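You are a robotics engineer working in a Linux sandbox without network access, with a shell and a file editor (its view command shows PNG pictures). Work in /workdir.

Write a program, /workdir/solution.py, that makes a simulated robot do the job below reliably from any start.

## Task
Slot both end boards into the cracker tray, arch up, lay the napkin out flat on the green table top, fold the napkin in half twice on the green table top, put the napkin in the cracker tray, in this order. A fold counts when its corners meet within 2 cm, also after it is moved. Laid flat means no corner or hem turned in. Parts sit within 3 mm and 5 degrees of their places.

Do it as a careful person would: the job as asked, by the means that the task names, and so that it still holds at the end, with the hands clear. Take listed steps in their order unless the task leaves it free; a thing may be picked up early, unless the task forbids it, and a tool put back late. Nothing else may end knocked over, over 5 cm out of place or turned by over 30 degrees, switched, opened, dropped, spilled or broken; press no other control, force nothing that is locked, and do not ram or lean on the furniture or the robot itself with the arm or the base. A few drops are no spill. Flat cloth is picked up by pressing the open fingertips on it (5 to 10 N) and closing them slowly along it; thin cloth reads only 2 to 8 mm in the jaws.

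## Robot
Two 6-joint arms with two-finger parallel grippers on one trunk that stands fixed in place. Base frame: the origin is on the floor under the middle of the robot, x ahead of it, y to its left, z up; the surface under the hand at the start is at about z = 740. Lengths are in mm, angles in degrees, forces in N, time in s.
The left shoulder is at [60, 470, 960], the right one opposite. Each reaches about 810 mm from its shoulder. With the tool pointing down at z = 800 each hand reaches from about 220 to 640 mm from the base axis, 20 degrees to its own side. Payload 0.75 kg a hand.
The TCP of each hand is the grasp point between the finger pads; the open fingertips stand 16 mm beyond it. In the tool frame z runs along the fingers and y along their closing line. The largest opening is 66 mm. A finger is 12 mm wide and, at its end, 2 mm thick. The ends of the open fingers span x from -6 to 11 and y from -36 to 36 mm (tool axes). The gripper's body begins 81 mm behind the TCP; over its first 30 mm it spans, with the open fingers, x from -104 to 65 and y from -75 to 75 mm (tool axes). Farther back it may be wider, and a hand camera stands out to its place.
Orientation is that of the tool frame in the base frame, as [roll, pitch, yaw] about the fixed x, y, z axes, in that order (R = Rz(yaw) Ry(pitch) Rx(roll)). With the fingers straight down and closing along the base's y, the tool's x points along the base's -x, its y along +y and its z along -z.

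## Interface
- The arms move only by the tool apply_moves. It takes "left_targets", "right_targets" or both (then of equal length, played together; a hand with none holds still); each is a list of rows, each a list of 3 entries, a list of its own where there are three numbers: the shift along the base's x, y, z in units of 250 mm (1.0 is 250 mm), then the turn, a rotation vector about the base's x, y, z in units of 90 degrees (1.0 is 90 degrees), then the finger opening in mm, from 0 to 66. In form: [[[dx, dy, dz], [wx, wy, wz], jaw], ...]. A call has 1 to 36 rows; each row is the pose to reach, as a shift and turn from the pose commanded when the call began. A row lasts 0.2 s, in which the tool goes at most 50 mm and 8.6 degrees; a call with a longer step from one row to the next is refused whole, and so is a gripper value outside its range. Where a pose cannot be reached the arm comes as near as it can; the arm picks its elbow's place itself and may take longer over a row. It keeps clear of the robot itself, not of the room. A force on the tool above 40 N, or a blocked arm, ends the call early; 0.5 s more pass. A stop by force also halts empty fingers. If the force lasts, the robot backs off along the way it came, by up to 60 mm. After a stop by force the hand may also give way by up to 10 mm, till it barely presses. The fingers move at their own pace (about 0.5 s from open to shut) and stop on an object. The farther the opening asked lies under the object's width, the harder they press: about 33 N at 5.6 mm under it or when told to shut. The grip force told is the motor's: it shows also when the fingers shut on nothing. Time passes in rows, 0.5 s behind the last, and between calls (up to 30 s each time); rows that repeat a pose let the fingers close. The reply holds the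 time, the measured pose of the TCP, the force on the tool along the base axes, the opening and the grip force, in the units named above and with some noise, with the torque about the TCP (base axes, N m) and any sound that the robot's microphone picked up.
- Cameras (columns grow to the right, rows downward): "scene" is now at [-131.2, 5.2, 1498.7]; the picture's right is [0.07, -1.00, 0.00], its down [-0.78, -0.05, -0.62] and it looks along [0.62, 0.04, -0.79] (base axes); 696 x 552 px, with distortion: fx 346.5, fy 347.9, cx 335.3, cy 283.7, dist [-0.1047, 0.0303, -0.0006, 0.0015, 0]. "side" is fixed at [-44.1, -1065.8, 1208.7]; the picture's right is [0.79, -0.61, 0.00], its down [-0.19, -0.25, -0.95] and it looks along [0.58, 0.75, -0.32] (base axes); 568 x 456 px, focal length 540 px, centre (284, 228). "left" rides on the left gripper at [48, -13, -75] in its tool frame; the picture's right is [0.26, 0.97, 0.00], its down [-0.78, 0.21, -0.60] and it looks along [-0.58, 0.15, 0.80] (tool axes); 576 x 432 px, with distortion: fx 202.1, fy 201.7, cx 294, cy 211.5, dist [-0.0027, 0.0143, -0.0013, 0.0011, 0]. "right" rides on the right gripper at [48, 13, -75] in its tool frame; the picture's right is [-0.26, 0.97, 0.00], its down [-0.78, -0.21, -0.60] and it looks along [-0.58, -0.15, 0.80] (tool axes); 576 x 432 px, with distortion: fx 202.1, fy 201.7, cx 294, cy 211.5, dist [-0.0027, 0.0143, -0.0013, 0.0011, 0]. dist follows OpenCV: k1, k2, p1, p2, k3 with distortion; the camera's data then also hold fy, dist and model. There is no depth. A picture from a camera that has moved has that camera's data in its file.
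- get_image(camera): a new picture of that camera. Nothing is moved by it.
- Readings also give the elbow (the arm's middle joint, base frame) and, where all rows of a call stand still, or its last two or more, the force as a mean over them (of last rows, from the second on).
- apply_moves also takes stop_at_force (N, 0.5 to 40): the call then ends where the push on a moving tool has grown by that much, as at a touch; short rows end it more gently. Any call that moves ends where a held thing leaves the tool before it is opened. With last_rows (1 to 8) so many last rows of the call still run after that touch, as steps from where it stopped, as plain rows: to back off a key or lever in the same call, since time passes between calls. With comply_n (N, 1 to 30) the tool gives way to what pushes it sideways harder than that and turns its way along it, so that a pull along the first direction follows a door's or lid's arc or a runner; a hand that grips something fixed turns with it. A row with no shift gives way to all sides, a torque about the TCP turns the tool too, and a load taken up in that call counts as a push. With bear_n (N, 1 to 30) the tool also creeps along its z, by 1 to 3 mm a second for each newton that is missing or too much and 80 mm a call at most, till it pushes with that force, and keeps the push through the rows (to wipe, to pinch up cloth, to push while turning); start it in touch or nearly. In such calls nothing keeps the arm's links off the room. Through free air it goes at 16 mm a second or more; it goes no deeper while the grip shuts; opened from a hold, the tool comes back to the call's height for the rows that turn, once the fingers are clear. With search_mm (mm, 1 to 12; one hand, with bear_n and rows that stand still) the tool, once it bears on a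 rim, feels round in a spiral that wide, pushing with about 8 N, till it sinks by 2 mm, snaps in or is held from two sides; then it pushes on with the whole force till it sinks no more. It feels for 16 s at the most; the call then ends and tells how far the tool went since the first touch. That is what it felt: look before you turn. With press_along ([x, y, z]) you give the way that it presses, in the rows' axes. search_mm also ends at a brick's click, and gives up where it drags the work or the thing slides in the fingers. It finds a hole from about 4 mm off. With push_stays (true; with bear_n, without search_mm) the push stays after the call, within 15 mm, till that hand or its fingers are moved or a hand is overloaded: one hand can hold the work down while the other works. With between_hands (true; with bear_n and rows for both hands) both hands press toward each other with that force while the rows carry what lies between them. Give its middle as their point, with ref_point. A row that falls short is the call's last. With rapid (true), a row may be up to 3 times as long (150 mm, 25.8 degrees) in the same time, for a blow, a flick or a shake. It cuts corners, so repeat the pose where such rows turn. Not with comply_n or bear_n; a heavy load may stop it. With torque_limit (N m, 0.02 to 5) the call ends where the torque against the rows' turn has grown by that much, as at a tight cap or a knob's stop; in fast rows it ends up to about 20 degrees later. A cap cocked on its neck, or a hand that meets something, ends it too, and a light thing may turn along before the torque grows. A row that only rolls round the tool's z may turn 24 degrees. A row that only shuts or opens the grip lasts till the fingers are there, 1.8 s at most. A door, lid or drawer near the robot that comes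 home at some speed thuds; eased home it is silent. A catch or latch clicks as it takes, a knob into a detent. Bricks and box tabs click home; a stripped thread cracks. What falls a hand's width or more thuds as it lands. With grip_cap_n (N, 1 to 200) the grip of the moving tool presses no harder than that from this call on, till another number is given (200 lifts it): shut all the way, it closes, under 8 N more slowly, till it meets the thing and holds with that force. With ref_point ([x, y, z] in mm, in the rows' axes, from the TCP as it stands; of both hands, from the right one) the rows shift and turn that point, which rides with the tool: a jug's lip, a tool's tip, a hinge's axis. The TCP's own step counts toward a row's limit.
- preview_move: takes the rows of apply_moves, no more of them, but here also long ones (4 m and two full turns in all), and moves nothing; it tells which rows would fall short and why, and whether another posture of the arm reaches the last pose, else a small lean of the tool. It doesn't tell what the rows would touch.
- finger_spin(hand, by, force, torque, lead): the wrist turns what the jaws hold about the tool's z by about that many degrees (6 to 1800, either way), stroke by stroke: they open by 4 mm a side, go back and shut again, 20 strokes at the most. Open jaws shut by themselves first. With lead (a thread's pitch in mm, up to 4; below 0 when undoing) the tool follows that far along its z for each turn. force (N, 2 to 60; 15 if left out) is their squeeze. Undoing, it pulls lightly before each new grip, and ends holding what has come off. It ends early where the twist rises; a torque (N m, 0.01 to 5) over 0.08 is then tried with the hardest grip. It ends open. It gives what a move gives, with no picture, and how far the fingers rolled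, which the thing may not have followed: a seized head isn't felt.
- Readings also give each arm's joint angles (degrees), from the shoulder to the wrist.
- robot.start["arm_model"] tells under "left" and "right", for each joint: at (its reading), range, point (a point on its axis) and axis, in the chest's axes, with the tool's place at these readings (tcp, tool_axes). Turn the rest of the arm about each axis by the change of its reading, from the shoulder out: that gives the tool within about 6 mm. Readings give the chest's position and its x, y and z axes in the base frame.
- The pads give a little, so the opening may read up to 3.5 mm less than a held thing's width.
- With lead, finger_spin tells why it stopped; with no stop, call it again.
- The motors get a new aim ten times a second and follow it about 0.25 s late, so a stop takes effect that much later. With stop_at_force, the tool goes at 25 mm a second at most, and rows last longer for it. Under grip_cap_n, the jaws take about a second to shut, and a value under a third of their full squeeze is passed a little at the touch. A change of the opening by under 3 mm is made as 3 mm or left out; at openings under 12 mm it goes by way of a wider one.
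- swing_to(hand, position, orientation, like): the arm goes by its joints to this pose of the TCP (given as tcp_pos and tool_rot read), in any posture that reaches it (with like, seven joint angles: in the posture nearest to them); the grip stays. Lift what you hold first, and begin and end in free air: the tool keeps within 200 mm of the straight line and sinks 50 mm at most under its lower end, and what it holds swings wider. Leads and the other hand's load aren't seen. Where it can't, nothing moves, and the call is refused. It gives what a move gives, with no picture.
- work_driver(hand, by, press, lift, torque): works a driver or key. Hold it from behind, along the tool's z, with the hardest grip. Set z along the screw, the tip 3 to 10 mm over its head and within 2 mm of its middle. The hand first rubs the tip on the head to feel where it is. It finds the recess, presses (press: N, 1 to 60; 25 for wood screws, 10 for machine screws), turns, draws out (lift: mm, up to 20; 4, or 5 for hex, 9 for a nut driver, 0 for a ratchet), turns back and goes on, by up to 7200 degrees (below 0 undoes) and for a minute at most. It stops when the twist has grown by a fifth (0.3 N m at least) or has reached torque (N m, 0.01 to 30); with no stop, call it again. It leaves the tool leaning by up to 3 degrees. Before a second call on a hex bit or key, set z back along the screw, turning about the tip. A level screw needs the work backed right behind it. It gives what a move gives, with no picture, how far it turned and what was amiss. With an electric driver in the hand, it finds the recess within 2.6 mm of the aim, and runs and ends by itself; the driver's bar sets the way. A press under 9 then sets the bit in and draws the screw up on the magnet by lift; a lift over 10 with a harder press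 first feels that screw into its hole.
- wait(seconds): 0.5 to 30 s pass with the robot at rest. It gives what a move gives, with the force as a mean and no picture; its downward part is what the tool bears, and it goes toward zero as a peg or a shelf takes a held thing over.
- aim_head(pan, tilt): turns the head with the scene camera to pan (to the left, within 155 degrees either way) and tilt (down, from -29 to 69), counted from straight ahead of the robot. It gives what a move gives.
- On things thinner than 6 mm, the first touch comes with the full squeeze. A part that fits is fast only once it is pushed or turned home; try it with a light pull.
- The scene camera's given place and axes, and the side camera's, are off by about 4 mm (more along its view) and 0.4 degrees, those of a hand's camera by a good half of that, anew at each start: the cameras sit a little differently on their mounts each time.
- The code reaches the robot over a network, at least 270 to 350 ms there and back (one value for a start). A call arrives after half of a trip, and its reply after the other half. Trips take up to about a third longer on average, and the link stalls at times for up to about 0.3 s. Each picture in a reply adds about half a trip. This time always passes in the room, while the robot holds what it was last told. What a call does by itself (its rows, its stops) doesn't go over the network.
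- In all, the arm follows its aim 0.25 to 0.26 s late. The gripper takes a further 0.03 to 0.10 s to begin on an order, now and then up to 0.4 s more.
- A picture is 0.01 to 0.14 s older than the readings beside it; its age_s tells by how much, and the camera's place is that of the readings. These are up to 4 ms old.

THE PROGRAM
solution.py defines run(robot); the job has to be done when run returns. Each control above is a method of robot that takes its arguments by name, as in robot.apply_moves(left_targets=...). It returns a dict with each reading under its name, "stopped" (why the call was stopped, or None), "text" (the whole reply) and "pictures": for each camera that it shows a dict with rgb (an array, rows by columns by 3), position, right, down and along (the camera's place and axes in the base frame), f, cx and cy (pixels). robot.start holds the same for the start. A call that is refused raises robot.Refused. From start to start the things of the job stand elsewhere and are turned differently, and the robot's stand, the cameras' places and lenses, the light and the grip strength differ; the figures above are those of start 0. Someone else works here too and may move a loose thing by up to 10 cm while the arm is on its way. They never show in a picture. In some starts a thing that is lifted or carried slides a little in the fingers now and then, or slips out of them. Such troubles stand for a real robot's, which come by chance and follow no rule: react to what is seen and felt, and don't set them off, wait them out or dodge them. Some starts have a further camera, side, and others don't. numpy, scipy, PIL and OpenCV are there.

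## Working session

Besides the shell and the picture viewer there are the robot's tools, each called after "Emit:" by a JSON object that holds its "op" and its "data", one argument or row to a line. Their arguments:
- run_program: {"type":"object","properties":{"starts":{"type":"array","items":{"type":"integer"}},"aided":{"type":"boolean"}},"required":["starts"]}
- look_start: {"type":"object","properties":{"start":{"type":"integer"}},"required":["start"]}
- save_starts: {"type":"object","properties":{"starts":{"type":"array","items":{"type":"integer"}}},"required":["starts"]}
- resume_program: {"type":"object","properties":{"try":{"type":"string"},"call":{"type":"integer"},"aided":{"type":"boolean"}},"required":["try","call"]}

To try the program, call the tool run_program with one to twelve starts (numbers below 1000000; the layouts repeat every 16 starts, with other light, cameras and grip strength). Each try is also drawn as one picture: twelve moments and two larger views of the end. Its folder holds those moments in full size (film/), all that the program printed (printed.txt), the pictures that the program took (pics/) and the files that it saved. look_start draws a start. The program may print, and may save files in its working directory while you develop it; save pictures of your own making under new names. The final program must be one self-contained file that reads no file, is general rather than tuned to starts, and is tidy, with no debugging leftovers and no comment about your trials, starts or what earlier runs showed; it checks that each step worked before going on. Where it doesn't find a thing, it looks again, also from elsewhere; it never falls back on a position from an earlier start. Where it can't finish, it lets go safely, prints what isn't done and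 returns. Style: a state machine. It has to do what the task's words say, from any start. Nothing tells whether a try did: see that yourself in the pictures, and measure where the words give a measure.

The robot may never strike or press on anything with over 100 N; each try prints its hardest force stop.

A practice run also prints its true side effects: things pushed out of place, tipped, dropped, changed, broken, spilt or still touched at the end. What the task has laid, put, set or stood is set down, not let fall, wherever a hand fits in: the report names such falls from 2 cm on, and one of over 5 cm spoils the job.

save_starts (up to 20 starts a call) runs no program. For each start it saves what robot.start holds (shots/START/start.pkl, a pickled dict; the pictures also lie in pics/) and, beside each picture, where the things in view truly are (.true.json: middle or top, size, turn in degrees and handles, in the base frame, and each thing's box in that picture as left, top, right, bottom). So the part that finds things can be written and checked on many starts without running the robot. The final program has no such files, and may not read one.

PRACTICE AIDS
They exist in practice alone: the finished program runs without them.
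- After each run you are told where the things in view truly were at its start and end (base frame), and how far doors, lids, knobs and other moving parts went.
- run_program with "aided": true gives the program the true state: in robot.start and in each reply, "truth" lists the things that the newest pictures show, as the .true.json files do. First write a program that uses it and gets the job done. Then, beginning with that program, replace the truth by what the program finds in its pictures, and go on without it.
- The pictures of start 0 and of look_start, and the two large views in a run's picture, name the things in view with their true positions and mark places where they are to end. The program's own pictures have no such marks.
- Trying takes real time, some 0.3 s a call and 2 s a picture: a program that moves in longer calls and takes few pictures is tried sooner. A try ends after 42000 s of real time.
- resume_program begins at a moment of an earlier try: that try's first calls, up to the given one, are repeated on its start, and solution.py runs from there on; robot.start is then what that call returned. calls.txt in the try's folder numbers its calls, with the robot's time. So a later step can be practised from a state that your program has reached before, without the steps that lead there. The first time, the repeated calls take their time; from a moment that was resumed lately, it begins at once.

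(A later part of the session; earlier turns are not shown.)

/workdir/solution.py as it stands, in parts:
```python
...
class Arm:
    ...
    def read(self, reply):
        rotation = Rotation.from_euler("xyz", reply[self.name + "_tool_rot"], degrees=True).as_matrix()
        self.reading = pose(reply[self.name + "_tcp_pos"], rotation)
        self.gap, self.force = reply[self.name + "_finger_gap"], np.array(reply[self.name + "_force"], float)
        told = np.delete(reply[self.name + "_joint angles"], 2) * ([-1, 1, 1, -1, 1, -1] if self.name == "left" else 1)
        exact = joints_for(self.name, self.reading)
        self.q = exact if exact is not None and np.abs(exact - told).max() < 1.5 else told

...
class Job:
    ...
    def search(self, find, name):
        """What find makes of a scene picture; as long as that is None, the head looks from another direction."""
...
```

Emit:
{"op": "run_program", "data": {
  "starts": [1249,1265,1281,1297,1313,1329,1345,1361,1253,1255,1269,1260],
  "aided": true
}}

```text
start 1249: the program ran to its end; ended at 917 s after 369 calls; force stops 0; side effects: none; picture: runs/100_start1249/film.png
truly, at the start (base frame, mm): cracker tray middle [449.0, -191.0, 761.0], turned -166.0 degrees; end board middle [701.0, -272.0, 775.0], turned -118.0 degrees; end board middle [740.0, -292.0, 775.0], turned -118.0 degrees; napkin middle [422.0, 370.0, 758.0], its own corners [[381.0, 408.0, 741.0], [324.0, 338.0, 741.0], [523.0, 322.0, 741.0], [490.0, 478.0, 741.0]], 28% lying open; green table top top [645.0, 40.0, 740.0], turned -90.0 degrees; cracker tray top [449.0, -191.0, 748.0], turned -166.0 degrees; pineapple pulp bundle middle [415.0, -740.0, 763.0], turned -90.0 degrees; small saucer middle [415.0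, -740.0, 748.0], turned -90.0 degrees; wooden piston middle [450.0, -635.0, 763.0], turned -90.0 degrees; juice glass middle [395.0, -855.0, 765.0], turned -90.0 degrees; perforated sleeve middle [585.0, -665.0, 775.0], turned -90.0 degrees; juice pan middle [569.0, -815.0, 753.0], turned -90.0 degrees; press frame middle [522.0, -1040.0, 858.0], turned -90.0 degrees
truly, at the end (base frame, mm): cracker tray middle [451.0, -189.0, 761.0], turned -166.0 degrees; end board middle [423.0, -76.0, 777.0], turned -166.0 degrees; end board middle [480.0, -302.0, 777.0], turned -166.0 degrees; napkin middle [456.0, 139.0, 741.0], its own corners [[628.0, 314.0, 741.0], [289.0, 306.0, 744.0], [286.0, -31.0, 739.0], [620.0, -28.0, 741.0]], 97% lying open; green table top top [645.0, 40.0, 740.0], turned -90.0 degrees; cracker tray top [451.0, -189.0, 748.0], turned -166.0 degrees; wooden piston middle [450.0, -635.0, 763.0], turned -90.0 degrees; pineapple pulp bundle middle [415.0, -740.0, 763.0], turned -90.0 degrees; small saucer middle [415.0, -740.0, 748.0], turned -90.0 degrees
orient; fetch board; seat board; setback: Setback('the board did not go into its slot')
count boards; seat board; setback: Setback('the board did not go into its slot')
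count boards; seat board; fetch board; seat board; setback: Setback('the board did not go into its slot')
count boards; seat board; setback: Setback('the board did not go into its slot')
count boards; seat board; spread; drag; spread; hang; spread; hang; setback: Setback('the fingers did not get hold of the napkin')
set down; spread; hang; spread; hang; spread; drag; spread; drag; spread; hang; draw back; tug; spread; turn; hang; draw back; tug; spread; hang; draw back; tug; spread; hang; draw back; tug; spread; turn; hang; draw back; tug; spread; hang; draw back; tug; spread; 
b??b??dhh!hhddhuthuhuhuthuhu$ 1  [334 337 339 342 470 486]
calls 369 sim 915 real 3117

start 1265: the program ran to its end; ended at 1232 s after 474 calls; force stops 0; side effects: none; picture: runs/100_start1265/film.png
truly, at the start (base frame, mm): cracker tray middle [449.0, -191.0, 761.0], turned -166.0 degrees; end board middle [701.0, -272.0, 775.0], turned -118.0 degrees; end board middle [740.0, -292.0, 775.0], turned -118.0 degrees; napkin middle [422.0, 370.0, 758.0], its own corners [[381.0, 408.0, 741.0], [324.0, 338.0, 741.0], [523.0, 322.0, 741.0], [490.0, 478.0, 741.0]], 28% lying open; green table top top [645.0, 40.0, 740.0], turned -90.0 degrees; cracker tray top [449.0, -191.0, 748.0], turned -166.0 degrees; pineapple pulp bundle middle [415.0, -740.0, 763.0], turned -90.0 degrees; small saucer middle [415.0, -740.0, 748.0], turned -90.0 degrees; wooden piston middle [450.0, -635.0, 763.0], turned -90.0 degrees; juice glass middle [395.0, -855.0, 765.0], turned -90.0 degrees; perforated sleeve middle [585.0, -665.0, 775.0], turned -90.0 degrees; juice pan middle [569.0, -815.0, 753.0], turned -90.0 degrees
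truly, at the end (base frame, mm): cracker tray middle [450.0, -194.0, 761.0], turned -166.0 degrees; end board middle [423.0, -81.0, 777.0], turned -166.0 degrees; end board middle [480.0, -306.0, 777.0], turned -166.0 degrees; napkin middle [448.0, -208.0, 751.0], its own corners [[508.0, -115.0, 751.0], [503.0, -100.0, 749.0], [506.0, -102.0, 749.0], [514.0, -118.0, 750.0]], 26% lying open; green table top top [645.0, 40.0, 740.0], turned -90.0 degrees; cracker tray top [450.0, -194.0, 748.0], turned -166.0 degrees; wooden piston middle [450.0, -635.0, 763.0], turned -90.0 degrees; pineapple pulp bundle middle [415.0, -740.0, 763.0], turned -90.0 degrees; small saucer middle [415.0, -740.0, 748.0], turned -90.0 degrees
orient; fetch board; seat board; fetch board; seat board; spread; drag; spread; hang; spread; hang; spread; hang; spread; hang; spread; hang; draw back; tug; spread; shove; draw back; tug; spread; shove; draw back; tug; spread; hang; spread; hang; spread; hang; spread; hang; draw back; tug; spread; turn; spread; shove; draw back; tug; spread; turn; spread; shove; draw back; tug; spread; smooth; spread; turn bias; spread; shove; draw back; tug; spread; fold; check fold; aim; check fold; aim; check fold; aim; check fold; aim; check fold; gather; check fold; iron; check fold; iron; check fold; gather; check fold; stow; inspect; tidy; The napkin's corners have come apart; laying it out again.
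spread; 
bbdhhhhhuiuiuhhhhutiutiumBiuFaaaagIIgTy$ 1 0.26 d [ 4  7 13 16 18 21]
calls 474 sim 1231 real 3930

start 1281: the program ran to its end; ended at 889 s after 333 calls; force stops 0; side effects: none; picture: runs/100_start1281/film.png
truly, at the start (base frame, mm): cracker tray middle [449.0, -191.0, 761.0], turned -166.0 degrees; end board middle [701.0, -272.0, 775.0], turned -118.0 degrees; end board middle [740.0, -292.0, 775.0], turned -118.0 degrees; napkin middle [422.0, 371.0, 758.0], its own corners [[381.0, 409.0, 741.0], [324.0, 338.0, 741.0], [523.0, 323.0, 741.0], [490.0, 479.0, 741.0]], 28% lying open; green table top top [645.0, 40.0, 740.0], turned -90.0 degrees; cracker tray top [449.0, -191.0, 748.0], turned -166.0 degrees; pineapple pulp bundle middle [415.0, -740.0, 763.0], turned -90.0 degrees; small saucer middle [415.0, -740.0, 748.0], turned -90.0 degrees; wooden piston middle [450.0, -635.0, 763.0], turned -90.0 degrees; juice glass middle [395.0, -855.0, 765.0], turned -90.0 degrees; perforated sleeve middle [585.0, -665.0, 775.0], turned -90.0 degrees; juice pan middle [569.0, -815.0, 753.0], turned -90.0 degrees
truly, at the end (base frame, mm): cracker tray middle [453.0, -191.0, 761.0], turned -167.0 degrees; end board middle [427.0, -78.0, 777.0], turned -167.0 degrees; end board middle [480.0, -303.0, 777.0], turned -167.0 degrees; napkin middle [430.0, 116.0, 744.0], its own corners [[579.0, -45.0, 762.0], [381.0, -47.0, 742.0], [392.0, 281.0, 756.0], [568.0, 290.0, 741.0]], 72% lying open; green table top top [645.0, 40.0, 740.0], turned -90.0 degrees; cracker tray top [453.0, -191.0, 748.0], turned -167.0 degrees; wooden piston middle [450.0, -635.0, 763.0], turned -90.0 degrees; pineapple pulp bundle middle [415.0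, -740.0, 763.0], turned -90.0 degrees; small saucer middle [415.0, -740.0, 748.0], turned -90.0 degrees
orient; fetch board; seat board; fetch board; seat board; spread; drag; spread; hang; spread; hang; spread; hang; draw back; tug; spread; shove; draw back; tug; spread; fold; check fold; aim; check fold; aim; check fold; aim; check fold; gather; The napkin's corners do not meet; laying it out again.
spread; peel; spread; hang; drag; spread; drag; spread; hang; spread; peel; spread; drag; spread; hang; setback: Setback('there is no room to lay the napkin out')
set down; spread; peel; spread; drag; spread; hang; spread; hang; spread; 
bbdhhhuiuFaaagphddhpdh!pdhh$ 1  [177 199 328 336 376 385]
calls 333 sim 888 real 3244

start 1297: the program ran to its end; ended at 1042 s after 414 calls; force stops 0; side effects: none; picture: runs/100_start1297/film.png
truly, at the start (base frame, mm): cracker tray middle [449.0, -191.0, 761.0], turned -166.0 degrees; end board middle [701.0, -272.0, 775.0], turned -118.0 degrees; end board middle [740.0, -292.0, 775.0], turned -118.0 degrees; napkin middle [422.0, 371.0, 758.0], its own corners [[381.0, 409.0, 741.0], [324.0, 338.0, 741.0], [523.0, 323.0, 741.0], [490.0, 479.0, 741.0]], 28% lying open; green table top top [645.0, 40.0, 740.0], turned -90.0 degrees; cracker tray top [449.0, -191.0, 748.0], turned -166.0 degrees; pineapple pulp bundle middle [415.0, -740.0, 763.0], turned -90.0 degrees; small saucer middle [415.0, -740.0, 748.0], turned -90.0 degrees; wooden piston middle [450.0, -635.0, 763.0], turned -90.0 degrees; juice glass middle [395.0, -855.0, 765.0], turned -90.0 degrees; perforated sleeve middle [585.0, -665.0, 775.0], turned -90.0 degrees; juice pan middle [569.0, -815.0, 753.0], turned -90.0 degrees
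truly, at the end (base frame, mm): cracker tray middle [451.0, -193.0, 761.0], turned -167.0 degrees; end board middle [424.0, -80.0, 777.0], turned -167.0 degrees; end board middle [479.0, -305.0, 777.0], turned -167.0 degrees; napkin middle [448.0, -210.0, 752.0], its own corners [[514.0, -119.0, 762.0], [510.0, -116.0, 748.0], [517.0, -115.0, 749.0], [518.0, -120.0, 752.0]], 25% lying open; green table top top [645.0, 40.0, 740.0], turned -90.0 degrees; cracker tray top [451.0, -193.0, 748.0], turned -167.0 degrees; wooden piston middle [450.0, -635.0, 763.0], turned -90.0 degrees; pineapple pulp bundle middle [415.0, -740.0, 763.0], turned -90.0 degrees; small saucer middle [415.0, -740.0, 748.0], turned -90.0 degrees
orient; fetch board; seat board; fetch board; seat board; spread; drag; spread; hang; spread; hang; spread; hang; spread; hang; spread; drag; spread; drag; spread; hang; draw back; tug; spread; turn; spread; hang; draw back; tug; spread; shove; draw back; tug; spread; smooth; spread; fold; check fold; aim; check fold; aim; check fold; aim; check fold; aim; check fold; gather; check fold; iron; check fold; iron; check fold; gather; check fold; stow; inspect; tidy; 
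bbdhhhhddhuthuiumFaaaagIIgTy 4 0.25 d [ 6  7 10 11 14 15]
calls 414 sim 1042 real 3591

start 1313: the program ran to its end; ended at 771 s after 301 calls; force stops 0; side effects: none; picture: runs/100_start1313/film.png
truly, at the start (base frame, mm): cracker tray middle [449.0, -191.0, 761.0], turned -166.0 degrees; end board middle [701.0, -272.0, 775.0], turned -118.0 degrees; end board middle [740.0, -292.0, 775.0], turned -118.0 degrees; napkin middle [422.0, 370.0, 758.0], its own corners [[381.0, 408.0, 741.0], [324.0, 338.0, 741.0], [523.0, 322.0, 741.0], [490.0, 478.0, 741.0]], 28% lying open; green table top top [645.0, 40.0, 740.0], turned -90.0 degrees; cracker tray top [449.0, -191.0, 748.0], turned -166.0 degrees; pineapple pulp bundle middle [415.0, -740.0, 763.0], turned -90.0 degrees; small saucer middle [415.0, -740.0, 748.0], turned -90.0 degrees; wooden piston middle [450.0, -635.0, 763.0], turned -90.0 degrees; juice glass middle [395.0, -855.0, 765.0], turned -90.0 degrees; perforated sleeve middle [585.0, -665.0, 775.0], turned -90.0 degrees; juice pan middle [569.0, -815.0, 753.0], turned -90.0 degrees
truly, at the end (base frame, mm): cracker tray middle [451.0, -190.0, 761.0], turned -167.0 degrees; end board middle [425.0, -76.0, 777.0], turned -167.0 degrees; end board middle [479.0, -302.0, 777.0], turned -166.0 degrees; napkin middle [384.0, 107.0, 747.0], its own corners [[373.0, 312.0, 745.0], [491.0, 7.0, 741.0], [374.0, -48.0, 753.0], [499.0, 176.0, 746.0]], 41% lying open; green table top top [645.0, 40.0, 740.0], turned -90.0 degrees; cracker tray top [451.0, -190.0, 748.0], turned -167.0 degrees; wooden piston middle [450.0, -635.0, 763.0], turned -90.0 degrees; pineapple pulp bundle middle [415.0, -740.0, 763.0],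 turned -90.0 degrees; small saucer middle [415.0, -740.0, 748.0], turned -90.0 degrees
orient; fetch board; seat board; fetch board; seat board; spread; drag; spread; hang; spread; hang; spread; hang; spread; hang; spread; drag; spread; drag; spread; hang; spread; hang; setback: Setback('the fingers did not get hold of the napkin')
set down; spread; hang; spread; hang; spread; drag; spread; drag; spread; hang; spread; hang; spread; hang; spread; 
bbdhhhhddhh!hhddhhh$ 1  [130 169 185 257 327 360]
calls 301 sim 770 real 3218

start 1329: the program ran to its end; ended at 1311 s after 509 calls; force stops 0; side effects: none; picture: runs/100_start1329/film.png
truly, at the start (base frame, mm): cracker tray middle [449.0, -191.0, 761.0], turned -166.0 degrees; end board middle [701.0, -272.0, 775.0], turned -118.0 degrees; end board middle [740.0, -292.0, 775.0], turned -118.0 degrees; napkin middle [422.0, 370.0, 758.0], its own corners [[381.0, 408.0, 741.0], [324.0, 338.0, 741.0], [523.0, 322.0, 741.0], [490.0, 478.0, 741.0]], 28% lying open; green table top top [645.0, 40.0, 740.0], turned -90.0 degrees; cracker tray top [449.0, -191.0, 748.0], turned -166.0 degrees; pineapple pulp bundle middle [415.0, -740.0, 763.0], turned -90.0 degrees; small saucer middle [415.0, -740.0, 748.0], turned -90.0 degrees; juice glass middle [395.0, -855.0, 765.0], turned -90.0 degrees; wooden piston middle [450.0, -635.0, 763.0], turned -90.0 degrees; perforated sleeve middle [585.0, -665.0, 775.0], turned -90.0 degrees; juice pan middle [569.0, -815.0, 753.0], turned -90.0 degrees
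truly, at the end (base frame, mm): cracker tray middle [451.0, -190.0, 761.0], turned -167.0 degrees; end board middle [425.0, -76.0, 777.0], turned -167.0 degrees; end board middle [478.0, -303.0, 777.0], turned -167.0 degrees; napkin middle [436.0, 104.0, 742.0], its own corners [[432.0, 222.0, 741.0], [432.0, 220.0, 742.0], [442.0, 223.0, 744.0], [426.0, 212.0, 744.0]], 27% lying open; green table top top [645.0, 40.0, 740.0], turned -90.0 degrees; cracker tray top [451.0, -190.0, 748.0], turned -167.0 degrees; wooden piston middle [450.0, -635.0, 763.0], turned -90.0 degrees; pineapple pulp bundle middle [415.0, -740.0, 763.0], turned -90.0 degrees; small saucer middle [415.0, -740.0, 748.0], turned -90.0 degrees
orient; fetch board; seat board; fetch board; seat board; spread; drag; spread; hang; drag; spread; drag; spread; shove; draw back; tug; spread; shove; draw back; tug; spread; turn; spread; shove; draw back; tug; spread; hang; draw back; tug; spread; hang; draw back; tug; spread; shove; draw back; tug; spread; turn bias; spread; shove; draw back; tug; spread; turn bias; spread; shove; draw back; tug; spread; smooth; spread; hang; draw back; tug; spread; shove; draw back; tug; spread; shove; draw back; tug; spread; hang; draw back; tug; spread; fold; check fold; aim; check fold; aim; check fold; aim; check fold; aim; check fold; gather; check fold; iron; check fold; aim; check fold; iron; check fold; aim; check fold; gather; The napkin's corners do not meet; laying it out again.
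spread; 
bbdhddiuiutiuhuhuiuBiuBiumhuiuiuhuFaaaagIaIag$ 1 0.27 d [ 2 10 10 11 12 19]
calls 509 sim 1310 real 3605

start 1345: the program ran to its end; ended at 1196 s after 462 calls; force stops 0; side effects: none; picture: runs/100_start1345/film.png
truly, at the start (base frame, mm): cracker tray middle [449.0, -191.0, 761.0], turned -166.0 degrees; end board middle [701.0, -272.0, 775.0], turned -118.0 degrees; end board middle [740.0, -292.0, 775.0], turned -118.0 degrees; napkin middle [422.0, 370.0, 758.0], its own corners [[381.0, 408.0, 741.0], [324.0, 338.0, 741.0], [523.0, 322.0, 741.0], [490.0, 478.0, 741.0]], 28% lying open; green table top top [645.0, 40.0, 740.0], turned -90.0 degrees; cracker tray top [449.0, -191.0, 748.0], turned -166.0 degrees; pineapple pulp bundle middle [415.0, -740.0, 763.0], turned -90.0 degrees; small saucer middle [415.0, -740.0, 748.0], turned -90.0 degrees; wooden piston middle [450.0, -635.0, 763.0], turned -90.0 degrees; juice glass middle [395.0, -855.0, 765.0], turned -90.0 degrees; perforated sleeve middle [585.0, -665.0, 775.0], turned -90.0 degrees; juice pan middle [569.0, -815.0, 753.0], turned -90.0 degrees
truly, at the end (base frame, mm): cracker tray middle [451.0, -196.0, 761.0], turned -165.0 degrees; end board middle [422.0, -83.0, 777.0], turned -165.0 degrees; end board middle [481.0, -308.0, 777.0], turned -165.0 degrees; napkin middle [444.0, -213.0, 754.0], its own corners [[517.0, -115.0, 750.0], [504.0, -120.0, 751.0], [501.0, -119.0, 751.0], [509.0, -116.0, 749.0]], 24% lying open; green table top top [645.0, 40.0, 740.0], turned -90.0 degrees; cracker tray top [451.0, -196.0, 748.0], turned -165.0 degrees; wooden piston middle [450.0, -635.0, 763.0], turned -90.0 degrees; pineapple pulp bundle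 middle [415.0, -740.0, 763.0], turned -90.0 degrees; small saucer middle [415.0, -740.0, 748.0], turned -90.0 degrees
orient; fetch board; seat board; fetch board; seat board; spread; drag; spread; hang; spread; hang; spread; hang; spread; hang; spread; drag; spread; drag; spread; hang; spread; hang; spread; hang; draw back; tug; spread; shove; draw back; tug; spread; shove; draw back; tug; spread; hang; draw back; tug; spread; turn; spread; shove; draw back; tug; spread; smooth; spread; shove; draw back; tug; spread; smooth; spread; fold; check fold; aim; check fold; aim; check fold; aim; check fold; aim; check fold; gather; check fold; iron; check fold; iron; check fold; aim; check fold; gather; check fold; stow; inspect; tidy; The napkin's corners have come apart; laying it out again.
spread; 
bbdhhhhddhhhuiuiuhutiumiumFaaaagIIagTy$ 1 0.24 d [ 3  7  8  9 14 17]
calls 462 sim 1195 real 4049

start 1361: the program ran to its end; ended at 851 s after 322 calls; force stops 0; side effects: none; picture: runs/100_start1361/film.png
truly, at the start (base frame, mm): cracker tray middle [449.0, -191.0, 761.0], turned -166.0 degrees; end board middle [701.0, -272.0, 775.0], turned -118.0 degrees; end board middle [740.0, -292.0, 775.0], turned -118.0 degrees; napkin middle [422.0, 370.0, 758.0], its own corners [[381.0, 408.0, 741.0], [324.0, 338.0, 741.0], [523.0, 322.0, 741.0], [490.0, 478.0, 741.0]], 28% lying open; green table top top [645.0, 40.0, 740.0], turned -90.0 degrees; cracker tray top [449.0, -191.0, 748.0], turned -166.0 degrees; pineapple pulp bundle middle [415.0, -740.0, 763.0], turned -90.0 degrees; small saucer middle [415.0, -740.0, 748.0], turned -90.0 degrees; juice glass middle [395.0, -855.0, 765.0], turned -90.0 degrees; wooden piston middle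 [450.0, -635.0, 763.0], turned -90.0 degrees; perforated sleeve middle [585.0, -665.0, 775.0], turned -90.0 degrees; juice pan middle [569.0, -815.0, 753.0], turned -90.0 degrees
truly, at the end (base frame, mm): cracker tray middle [453.0, -192.0, 761.0], turned -167.0 degrees; end board middle [427.0, -78.0, 777.0], turned -167.0 degrees; end board middle [479.0, -304.0, 777.0], turned -167.0 degrees; napkin middle [388.0, 181.0, 734.0], its own corners [[287.0, -16.0, 723.0], [556.0, 71.0, 746.0], [522.0, 296.0, 741.0], [288.0, 304.0, 641.0]], 61% lying open; green table top top [645.0, 40.0, 740.0], turned -90.0 degrees; cracker tray top [453.0, -192.0, 748.0], turned -167.0 degrees; wooden piston middle [450.0, -635.0, 763.0], turned -90.0 degrees; pineapple pulp bundle middle [415.0, -740.0, 763.0], turned -90.0 degrees; small saucer middle [415.0, -740.0, 748.0], turned -90.0 degrees
orient; fetch board; seat board; fetch board; seat board; spread; drag; spread; hang; spread; hang; spread; hang; draw back; tug; spread; shove; draw back; tug; spread; turn; spread; shove; hang; spread; hang; spread; hang; spread; drag; spread; drag; spread; hang; spread; hang; draw back; tug; spread; shove; draw back; spread; shove; draw back; tug; spread; turn; spread; 
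bbdhhhuiutihhhddhhuiiut$ 1  [228 255 284 330 370 391]
calls 322 sim 851 real 3018

start 1253: the program ran to its end; ended at 1080 s after 424 calls; force stops 0; side effects: none; picture: runs/100_start1253/film.png
truly, at the start (base frame, mm): cracker tray middle [412.0, -325.0, 761.0], turned -97.0 degrees; end board middle [634.0, -233.0, 775.0], turned -101.0 degrees; end board middle [677.0, -242.0, 775.0], turned -101.0 degrees; napkin middle [461.0, 363.0, 758.0], its own corners [[439.0, 423.0, 741.0], [358.0, 369.0, 744.0], [551.0, 301.0, 741.0], [537.0, 446.0, 741.0]], 24% lying open; green table top top [595.0, 40.0, 740.0], turned -90.0 degrees; cracker tray top [412.0, -325.0, 748.0], turned -97.0 degrees; pineapple pulp bundle middle [365.0, -740.0, 763.0], turned -90.0 degrees; small saucer middle [365.0, -740.0, 748.0], turned -90.0 degrees; wooden piston middle [400.0, -635.0, 763.0], turned -90.0 degrees; juice glass middle [345.0, -855.0, 765.0], turned -90.0 degrees; perforated sleeve middle [535.0, -665.0, 775.0], turned -90.0 degrees; juice pan middle [519.0, -815.0, 753.0], turned -90.0 degrees; press frame middle [472.0, -1040.0, 858.0], turned -90.0 degrees; leaflet middle [747.0, 118.0, 873.0], turned -87.0 degrees
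truly, at the end (base frame, mm): cracker tray middle [415.0, -323.0, 761.0], turned -96.0 degrees; end board middle [299.0, -310.0, 777.0], turned -96.0 degrees; end board middle [530.0, -335.0, 777.0], turned -96.0 degrees; napkin middle [435.0, -337.0, 757.0], its own corners [[375.0, -231.0, 749.0], [373.0, -260.0, 765.0], [381.0, -281.0, 751.0], [372.0, -246.0, 751.0]], 23% lying open; green table top top [595.0, 40.0, 740.0], turned -90.0 degrees; cracker tray top [415.0, -323.0, 748.0], turned -96.0 degrees; wooden piston middle [400.0, -635.0, 763.0], turned -90.0 degrees; pineapple pulp bundle middle [365.0, -740.0, 763.0], turned -90.0 degrees; small saucer middle [365.0, -740.0, 748.0], turned -90.0 degrees; perforated sleeve middle [535.0, -665.0, 775.0], turned -90.0 degrees
orient; fetch board; seat board; fetch board; seat board; spread; drag; spread; hang; spread; turn; spread; shove; draw back; spread; turn bias; spread; fold; check fold; aim; check fold; aim; check fold; aim; check fold; gather; The napkin's corners do not meet; laying it out again.
spread; peel; spread; drag; spread; hang; spread; hang; spread; hang; spread; hang; spread; shove; draw back; spread; shove; draw back; spread; smooth; spread; fold; check fold; aim; check fold; aim; check fold; aim; check fold; gather; check fold; iron; check fold; iron; check fold; gather; check fold; stow; inspect; tidy; The napkin's corners have come apart; laying it out again.
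spread; 
bbdhtiBFaaagpdhhhhiimFaaagIIgTy$ 1 0.23 d [15 20 26 33 36 50]
calls 424 sim 1079 real 3900

start 1255: the program ran to its end; ended at 850 s after 342 calls; force stops 0; side effects: none; picture: runs/100_start1255/film.png
truly, at the start (base frame, mm): cracker tray middle [462.0, -347.0, 761.0], turned 92.0 degrees; end board middle [663.0, -233.0, 775.0], turned -81.0 degrees; end board middle [706.0, -226.0, 775.0], turned -81.0 degrees; napkin middle [449.0, 323.0, 758.0], its own corners [[412.0, 355.0, 741.0], [344.0, 310.0, 742.0], [527.0, 256.0, 741.0], [544.0, 413.0, 741.0]], 28% lying open; green table top top [645.0, 40.0, 740.0], turned -90.0 degrees; cracker tray top [462.0, -347.0, 748.0], turned 92.0 degrees; pineapple pulp bundle middle [415.0, -740.0, 763.0], turned -90.0 degrees; small saucer middle [415.0, -740.0, 748.0], turned -90.0 degrees; juice glass middle [395.0, -855.0, 765.0], turned -90.0 degrees; wooden piston middle [450.0, -635.0, 763.0], turned -90.0 degrees; perforated sleeve middle [585.0, -665.0, 775.0], turned -90.0 degrees; juice pan middle [569.0, -815.0, 753.0], turned -90.0 degrees; press frame middle [522.0, -1040.0, 858.0], turned -90.0 degrees
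truly, at the end (base frame, mm): cracker tray middle [463.0, -345.0, 761.0], turned 92.0 degrees; end board middle [348.0, -348.0, 777.0], turned -88.0 degrees; end board middle [580.0, -340.0, 777.0], turned -88.0 degrees; napkin middle [462.0, -363.0, 752.0], its own corners [[544.0, -275.0, 749.0], [537.0, -275.0, 753.0], [544.0, -283.0, 753.0], [528.0, -280.0, 757.0]], 25% lying open; green table top top [645.0, 40.0, 740.0], turned -90.0 degrees; cracker tray top [463.0, -345.0, 748.0], turned 92.0 degrees; wooden piston middle [450.0, -635.0, 763.0], turned -90.0 degrees; pineapple pulp bundle middle [415.0, -740.0, 763.0], turned -90.0 degrees; small saucer middle [415.0, -740.0, 748.0], turned -90.0 degrees
orient; fetch board; seat board; fetch board; seat board; spread; drag; spread; hang; spread; hang; spread; hang; spread; shove; draw back; spread; smooth; spread; turn bias; spread; shove; draw back; spread; turn bias; spread; shove; draw back; spread; fold; check fold; aim; check fold; aim; check fold; aim; check fold; gather; check fold; iron; check fold; aim; check fold; iron; check fold; gather; check fold; stow; inspect; tidy; The napkin's corners have come apart; laying it out again.
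spread; 
bbdhhhimBiBiFaaagIaIgTy$ 1 0.25 d [ 8  9 11 11 17 19]
calls 342 sim 849 real 3019

start 1269: the program ran to its end; ended at 787 s after 309 calls; force stops 0; side effects: none; picture: runs/100_start1269/film.png
truly, at the start (base frame, mm): cracker tray middle [412.0, -325.0, 761.0], turned -97.0 degrees; end board middle [634.0, -233.0, 775.0], turned -101.0 degrees; end board middle [677.0, -242.0, 775.0], turned -101.0 degrees; napkin middle [461.0, 363.0, 758.0], its own corners [[439.0, 423.0, 741.0], [358.0, 369.0, 744.0], [551.0, 301.0, 741.0], [537.0, 446.0, 741.0]], 24% lying open; green table top top [595.0, 40.0, 740.0], turned -90.0 degrees; cracker tray top [412.0, -325.0, 748.0], turned -97.0 degrees; pineapple pulp bundle middle [365.0, -740.0, 763.0], turned -90.0 degrees; small saucer middle [365.0, -740.0, 748.0], turned -90.0 degrees; wooden piston middle [400.0, -635.0, 763.0], turned -90.0 degrees; juice glass middle [345.0, -855.0, 765.0], turned -90.0 degrees; perforated sleeve middle [535.0, -665.0, 775.0], turned -90.0 degrees; juice pan middle [519.0, -815.0, 753.0], turned -90.0 degrees; press frame middle [472.0, -1040.0, 858.0], turned -90.0 degrees
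truly, at the end (base frame, mm): cracker tray middle [410.0, -323.0, 761.0], turned -97.0 degrees; end board middle [295.0, -309.0, 777.0], turned -97.0 degrees; end board middle [526.0, -337.0, 777.0], turned -97.0 degrees; napkin middle [401.0, 11.0, 743.0], its own corners [[271.0, 196.0, 752.0], [264.0, -56.0, 741.0], [523.0, -183.0, 741.0], [589.0, 141.0, 741.0]], 84% lying open; green table top top [595.0, 40.0, 740.0], turned -90.0 degrees; cracker tray top [410.0, -323.0, 748.0], turned -97.0 degrees; wooden piston middle [400.0, -635.0, 763.0], turned -90.0 degrees; pineapple pulp bundle middle [365.0, -740.0, 763.0], turned -90.0 degrees; small saucer middle [365.0, -740.0, 748.0], turned -90.0 degrees; perforated sleeve middle [535.0, -665.0, 775.0], turned -90.0 degrees
orient; fetch board; seat board; fetch board; seat board; spread; drag; spread; hang; spread; turn; spread; shove; draw back; spread; turn bias; spread; fold; check fold; aim; check fold; aim; check fold; aim; check fold; gather; The napkin's corners do not meet; laying it out again.
spread; peel; spread; drag; spread; hang; spread; peel; spread; drag; spread; hang; spread; peel; spread; drag; spread; hang; spread; hang; spread; 
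bbdhtiBFaaagpdhpdhpdhh$ 1  [252 288 323 331 380 455]
calls 309 sim 787 real 3017

start 1260: the program ran to its end; ended at 633 s after 270 calls; force stops 0; side effects: none; picture: runs/100_start1260/film.png
truly, at the start (base frame, mm): cracker tray middle [409.0, -300.0, 761.0], turned -98.0 degrees; end board middle [644.0, -271.0, 775.0], turned -124.0 degrees; end board middle [681.0, -296.0, 775.0], turned -124.0 degrees; napkin middle [437.0, 291.0, 757.0], its own corners [[389.0, 340.0, 740.0], [327.0, 268.0, 742.0], [538.0, 235.0, 741.0], [494.0, 418.0, 741.0]], 33% lying open; green table top top [595.0, 40.0, 740.0], turned -90.0 degrees; cracker tray top [409.0, -300.0, 748.0], turned -98.0 degrees; pineapple pulp bundle middle [365.0, -740.0, 763.0], turned -90.0 degrees; small saucer middle [365.0, -740.0, 748.0], turned -90.0 degrees; juice glass middle [345.0, -855.0, 765.0], turned -90.0 degrees; wooden piston middle [400.0, -635.0, 763.0], turned -90.0 degrees; perforated sleeve middle [535.0, -665.0, 775.0], turned -90.0 degrees; juice pan middle [519.0, -815.0, 753.0], turned -90.0 degrees; press frame middle [472.0, -1040.0, 858.0], turned -90.0 degrees
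truly, at the end (base frame, mm): cracker tray middle [413.0, -298.0, 761.0], turned -98.0 degrees; end board middle [298.0, -280.0, 777.0], turned -98.0 degrees; end board middle [527.0, -313.0, 777.0], turned -98.0 degrees; napkin middle [421.0, -310.0, 751.0], its own corners [[347.0, -214.0, 750.0], [359.0, -217.0, 751.0], [355.0, -222.0, 752.0], [347.0, -216.0, 749.0]], 26% lying open; green table top top [595.0, 40.0, 740.0], turned -90.0 degrees; cracker tray top [413.0, -298.0, 748.0], turned -98.0 degrees; wooden piston middle [400.0, -635.0, 763.0], turned -90.0 degrees; pineapple pulp bundle middle [365.0, -740.0, 763.0], turned -90.0 degrees; small saucer middle [365.0, -740.0, 748.0], turned -90.0 degrees; perforated sleeve middle [535.0, -665.0, 775.0], turned -90.0 degrees
orient; fetch board; seat board; fetch board; seat board; spread; drag; spread; hang; spread; turn; spread; shove; draw back; spread; turn bias; spread; shove; draw back; spread; fold; check fold; aim; check fold; aim; check fold; aim; check fold; gather; check fold; iron; check fold; iron; check fold; gather; check fold; stow; inspect; tidy; 
bbdhtiBiFaaagIIgTy 4 0.26 d [ 2  6 10 11 12 12]
calls 270 sim 632 real 2142
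```

```bash
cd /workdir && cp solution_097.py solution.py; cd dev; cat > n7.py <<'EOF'
import glob,re
for d in sorted(glob.glob('/workdir/runs/09[5689]_*')+glob.glob('/workdir/runs/100_*'),key=lambda d:(int(d.split('start')[1])%16,d)):
    try: L=open(d+'/dev.txt').read().split('\n')
    except: continue
    s=int(d.split('start')[1])
    for i,l in enumerate(L):
        if '===== fold' in l:
            B=L[i+1:i+30]; B=B[:next((k for k,x in enumerate(B) if '=====' in x),len(B))]
            rel=[x for x in B if 'released' in x]
            if len(rel)<2: continue
            c=[x for x in L[:i] if 'cloth [[' in x][-1]
            lay=[x for x in B if '] lay ' in x][0]; tk=[x for x in B if '] take' in x][0]
            dd=lambda x:re.search(r' d \[(.*?)\]',x).group(1).split()
            print('%2d'%(s%16),d.split('/')[-1].replace('start',''),'skew',re.search(r'skew (\S+)',c).group(1),re.search(r'end \[.*?\] line \d+',lay).group(0),re.search(r'run \d+',lay).group(0),tk.split('take')[1],'| half',dd(rel[0])[:2],'| quarter',dd(rel[1])[-1])
EOF
python3 n7.py | tr -d "'" | cut -c1-190
```

```text
 0 095_112 skew 10 end [300. 110.] line 90 run 225  l [442. 199.] yaw -90 lean 5 r [ 441. -111.] yaw -90 lean 0 | half [4, 7] | quarter 25
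 0 096_128 skew -8 end [310. 110.] line 90 run 225  l [451. 210.] yaw -89 lean 5 r [ 459. -101.] yaw -89 lean 0 | half [4, 5] | quarter 13
 0 098_1008 skew -10 end [300. 110.] line 90 run 225  l [446. 211.] yaw -91 lean 5 r [ 443. -103.] yaw -91 lean 0 | half [4, 6] | quarter 11
 1 096_129 skew -1 end [360. 194.] line 90 run 225  l [479. 308.] yaw -89 lean 5 r [483.  -0.] yaw 91 lean 15 | half [2, 4] | quarter 33
 1 098_1009 skew 2 end [360. 194.] line 90 run 225  l [469. 323.] yaw -90 lean 0 r [467.   9.] yaw 90 lean 20 | half [25, 34] | quarter 73
 1 098_1009 skew -3 end [360. 194.] line 90 run 225  l [464. 310.] yaw -88 lean 5 r [475.   5.] yaw 104 lean 25 | half [8, 11] | quarter 44
 1 098_1025 skew 10 end [360. 194.] line 90 run 225  l [476. 307.] yaw -90 lean 5 r [473.   2.] yaw 102 lean 25 | half [2, 10] | quarter 42
 1 098_1041 skew -8 end [360. 194.] line 90 run 225  l [467. 292.] yaw -89 lean 5 r [471. -11.] yaw -77 lean 15 | half [5, 11] | quarter 16
 1 098_1057 skew 6 end [360. 194.] line 90 run 225  l [469. 299.] yaw -90 lean 5 r [465.  -5.] yaw 102 lean 20 | half [7, 7] | quarter 42
 1 098_1073 skew 2 end [360. 194.] line 90 run 225  l [468. 305.] yaw -91 lean 5 r [464.  -4.] yaw -91 lean 10 | half [5, 5] | quarter 14
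 1 098_1073 skew -5 end [360. 194.] line 90 run 225  l [468. 305.] yaw -92 lean 5 r [459.  -4.] yaw -92 lean 10 | half [7, 10] | quarter 36
 1 099_1121 skew 15 end [360. 194.] line 90 run 225  l [471. 303.] yaw -89 lean 5 r [476.   0.] yaw 103 lean 20 | half [6, 10] | quarter 28
 1 099_1137 skew -3 end [360. 194.] line 90 run 225  l [456. 299.] yaw -89 lean 5 r [459.  -6.] yaw 103 lean 20 | half [14, 33] | quarter 37
 1 099_1137 skew 1 end [360. 194.] line 90 run 225  l [460. 300.] yaw -90 lean 5 r [458.  -4.] yaw 102 lean 20 | half [4, 16] | quarter 49
 1 099_1153 skew -8 end [360. 194.] line 90 run 225  l [460. 306.] yaw -91 lean 5 r [455.  -4.] yaw -91 lean 10 | half [6, 7] | quarter 14
 1 099_1153 skew -4 end [360. 194.] line 90 run 225  l [475. 310.] yaw -92 lean 0 r [464.  -2.] yaw -92 lean 20 | half [1, 9] | quarter 25
 1 099_1201 skew -3 end [370. 194.] line 80 run 225  l [640. 131.] yaw 173 lean 30 r [331. 108.] yaw -163 lean 25 | half [10, 10] | quarter 102
 1 099_1217 skew -6 end [360. 194.] line 90 run 225  l [461. 307.] yaw -91 lean 5 r [456.  -2.] yaw -91 lean 15 | half [4, 8] | quarter 26
 1 100_1265 skew 1 end [360. 194.] line 90 run 225  l [468. 321.] yaw -91 lean 0 r [464.   7.] yaw 89 lean 20 | half [3, 8] | quarter 14
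 1 100_1281 skew -7 end [360. 194.] line 90 run 225  l [457. 299.] yaw -88 lean 5 r [465.  -8.] yaw 104 lean 15 | half [10, 42] | quarter 64
 1 100_1297 skew -4 end [360. 194.] line 90 run 225  l [459. 303.] yaw -88 lean 5 r [471.  -3.] yaw -76 lean 20 | half [6, 9] | quarter 19
 1 100_1329 skew 6 end [360. 194.] line 90 run 225  l [467. 313.] yaw -90 lean 5 r [466.   3.] yaw 90 lean 15 | half [4, 6] | quarter 28
 1 100_1345 skew -1 end [360. 194.] line 90 run 225  l [458. 300.] yaw -90 lean 5 r [456.  -5.] yaw 102 lean 20 | half [5, 44] | quarter 46
 2 095_114 skew 10 end [300. 110.] line 90 run 225  l [432. 142.] yaw -91 lean 5 r [ 426. -171.] yaw -91 lean 0 | half [7, 9] | quarter 67
 2 096_130 skew -4 end [300. 110.] line 90 run 225  l [427. 160.] yaw -90 lean 10 r [ 424. -153.] yaw -90 lean 0 | half [4, 5] | quarter 10
 2 098_1010 skew -5 end [300. 110.] line 90 run 225  l [426. 146.] yaw -91 lean 10 r [ 422. -168.] yaw -91 lean 0 | half [4, 16] | quarter 22
 3 095_115 skew 12 end [310. 134.] line 90 run 225  l [450. 247.] yaw -91 lean 5 r [446. -61.] yaw -91 lean 5 | half [6, 7] | quarter 38
 3 096_131 skew -4 end [310. 134.] line 90 run 225  l [442. 255.] yaw -90 lean 5 r [443. -53.] yaw -90 lean 5 | half [2, 5] | quarter 9
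 3 098_1011 skew -5 end [310. 134.] line 90 run 225  l [447. 259.] yaw -91 lean 5 r [443. -46.] yaw -91 lean 10 | half [5, 7] | quarter 16
 4 095_116 skew 12 end [350. 134.] line 90 run 225  l [426. 274.] yaw -91 lean 5 r [420. -32.] yaw -91 lean 5 | half [6, 9] | quarter 29
 5 095_117 skew 12 end [310. 110.] line 90 run 225  l [448. 200.] yaw -91 lean 5 r [ 440. -109.] yaw -91 lean 0 | half [4, 5] | quarter 28
 5 098_1013 skew -11 end [300. 110.] line 90 run 225  l [442. 208.] yaw -90 lean 5 r [ 443. -103.] yaw -90 lean 0 | half [7, 8] | quarter 34
 5 098_1013 skew -4 end [310. 110.] line 90 run 225  l [441. 204.] yaw -90 lean 5 r [ 439. -104.] yaw -90 lean 0 | half [4, 6] | quarter 13
 5 098_1013 skew -6 end [300. 110.] line 90 run 225  l [446. 205.] yaw -91 lean 5 r [ 443. -105.] yaw -91 lean 0 | half [1, 11] | quarter 26
 5 099_1125 skew -13 end [310. 110.] line 90 run 225  l [447. 219.] yaw -89 lean 5 r [452. -88.] yaw -89 lean 0 | half [6, 10] | quarter 17
 5 100_1253 skew -13 end [300. 110.] line 90 run 225  l [454. 217.] yaw -90 lean 5 r [454. -94.] yaw -90 lean 0 | half [7, 11] | quarter 55
 5 100_1253 skew -8 end [300. 110.] line 90 run 225  l [442. 207.] yaw -90 lean 5 r [ 441. -107.] yaw -90 lean 0 | half [11, 24] | quarter 44
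 5 100_1269 skew -11 end [300. 110.] line 90 run 225  l [455. 216.] yaw -90 lean 5 r [454. -95.] yaw -90 lean 0 | half [6, 6] | quarter 48
 6 095_118 skew 13 end [280.  98.] line 90 run 225  l [399. 234.] yaw -90 lean 5 r [397. -77.] yaw -90 lean 0 | half [3, 7] | quarter 34
 7 095_119 skew 5 end [370. 122.] line 80 run 225  l [492. 205.] yaw -90 lean 5 r [ 490. -103.] yaw -90 lean 5 | half [6, 26] | quarter 36
 7 098_1015 skew -4 end [370. 122.] line 80 run 225  l [494. 207.] yaw -90 lean 5 r [ 494. -100.] yaw -90 lean 10 | half [21, 27] | quarter 21
 7 099_1127 skew 1 end [370. 122.] line 80 run 225  l [493. 207.] yaw -91 lean 5 r [ 488. -103.] yaw -91 lean 5 | half [3, 8] | quarter 12
 7 099_1127 skew -0 end [370. 122.] line 80 run 225  l [497. 205.] yaw -89 lean 5 r [ 500. -102.] yaw -89 lean 10 | half [11, 17] | quarter 31
 7 100_1255 skew 1 end [370. 122.] line 80 run 225  l [494. 205.] yaw -90 lean 5 r [ 492. -103.] yaw -90 lean 5 | half [18, 21] | quarter 26
 8 096_120 skew -4 end [360. 146.] line 90 run 225  l [420. 240.] yaw -91 lean 5 r [417. -71.] yaw -91 lean 0 | half [7, 8] | quarter 11
 8 096_120 skew -3 end [340. 146.] line 90 run 225  l [431. 236.] yaw -91 lean 5 r [427. -72.] yaw -91 lean 0 | half [6, 7] | quarter 19
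 9 096_121 skew -5 end [280.  98.] line 90 run 225  l [418. 207.] yaw -91 lean 5 r [ 415. -105.] yaw -91 lean 0 | half [3, 5] | quarter 11
 9 099_1129 skew -8 end [280.  98.] line 90 run 225  l [413. 209.] yaw -90 lean 5 r [ 414. -103.] yaw -90 lean 0 | half [5, 6] | quarter 25
10 096_122 skew -3 end [280.  98.] line 90 run 225  l [421. 286.] yaw -91 lean 0 r [417. -28.] yaw -91 lean 5 | half [13, 22] | quarter 74
10 096_122 skew 4 end [280.  98.] line 90 run 225  l [419. 282.] yaw -90 lean 0 r [419. -34.] yaw -90 lean 5 | half [4, 7] | quarter 21
11 096_123 skew -11 end [300. 122.] line 90 run 225  l [438. 222.] yaw -90 lean 5 r [437. -92.] yaw -90 lean 0 | half [9, 11] | quarter 10
12 095_108 skew -8 end [310. 110.] line 90 run 225  l [439. 206.] yaw -91 lean 5 r [ 436. -104.] yaw -91 lean 0 | half [4, 10] | quarter 22
12 096_124 skew -0 end [310. 110.] line 90 run 225  l [442. 205.] yaw -90 lean 5 r [ 440. -108.] yaw -90 lean 0 | half [6, 7] | quarter 16
12 100_1260 skew -3 end [300. 110.] line 90 run 225  l [440. 205.] yaw -90 lean 5 r [ 440. -108.] yaw -90 lean 0 | half [4, 7] | quarter 13
13 095_109 skew 2 end [340. 134.] line 90 run 225  l [423. 267.] yaw -91 lean 5 r [419. -48.] yaw -91 lean 0 | half [3, 19] | quarter 18
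14 095_110 skew 13 end [310. 110.] line 90 run 225  l [444. 198.] yaw -90 lean 5 r [ 445. -112.] yaw -90 lean 0 | half [6, 7] | quarter 30
14 096_126 skew -14 end [300. 110.] line 90 run 225  l [446. 209.] yaw -91 lean 5 r [ 440. -104.] yaw -91 lean 0 | half [8, 20] | quarter 18
15 095_111 skew 3 end [290. 218.] line 90 run 225  l [425. 320.] yaw -91 lean 0 r [418.   7.] yaw -91 lean 15 | half [5, 6] | quarter 24
15 096_127 skew -14 end [290. 218.] line 90 run 225  l [424. 314.] yaw -90 lean 5 r [426.   8.] yaw -90 lean 20 | half [33, 58] | quarter 55
15 096_127 skew 4 end [290. 218.] line 90 run 225  l [424. 320.] yaw -91 lean 0 r [419.  10.] yaw -91 lean 15 | half [4, 5] | quarter 14
15 099_1135 skew 3 end [290. 218.] line 90 run 225  l [423. 322.] yaw -91 lean 0 r [417.   7.] yaw -91 lean 15 | half [3, 11] | quarter 15
```

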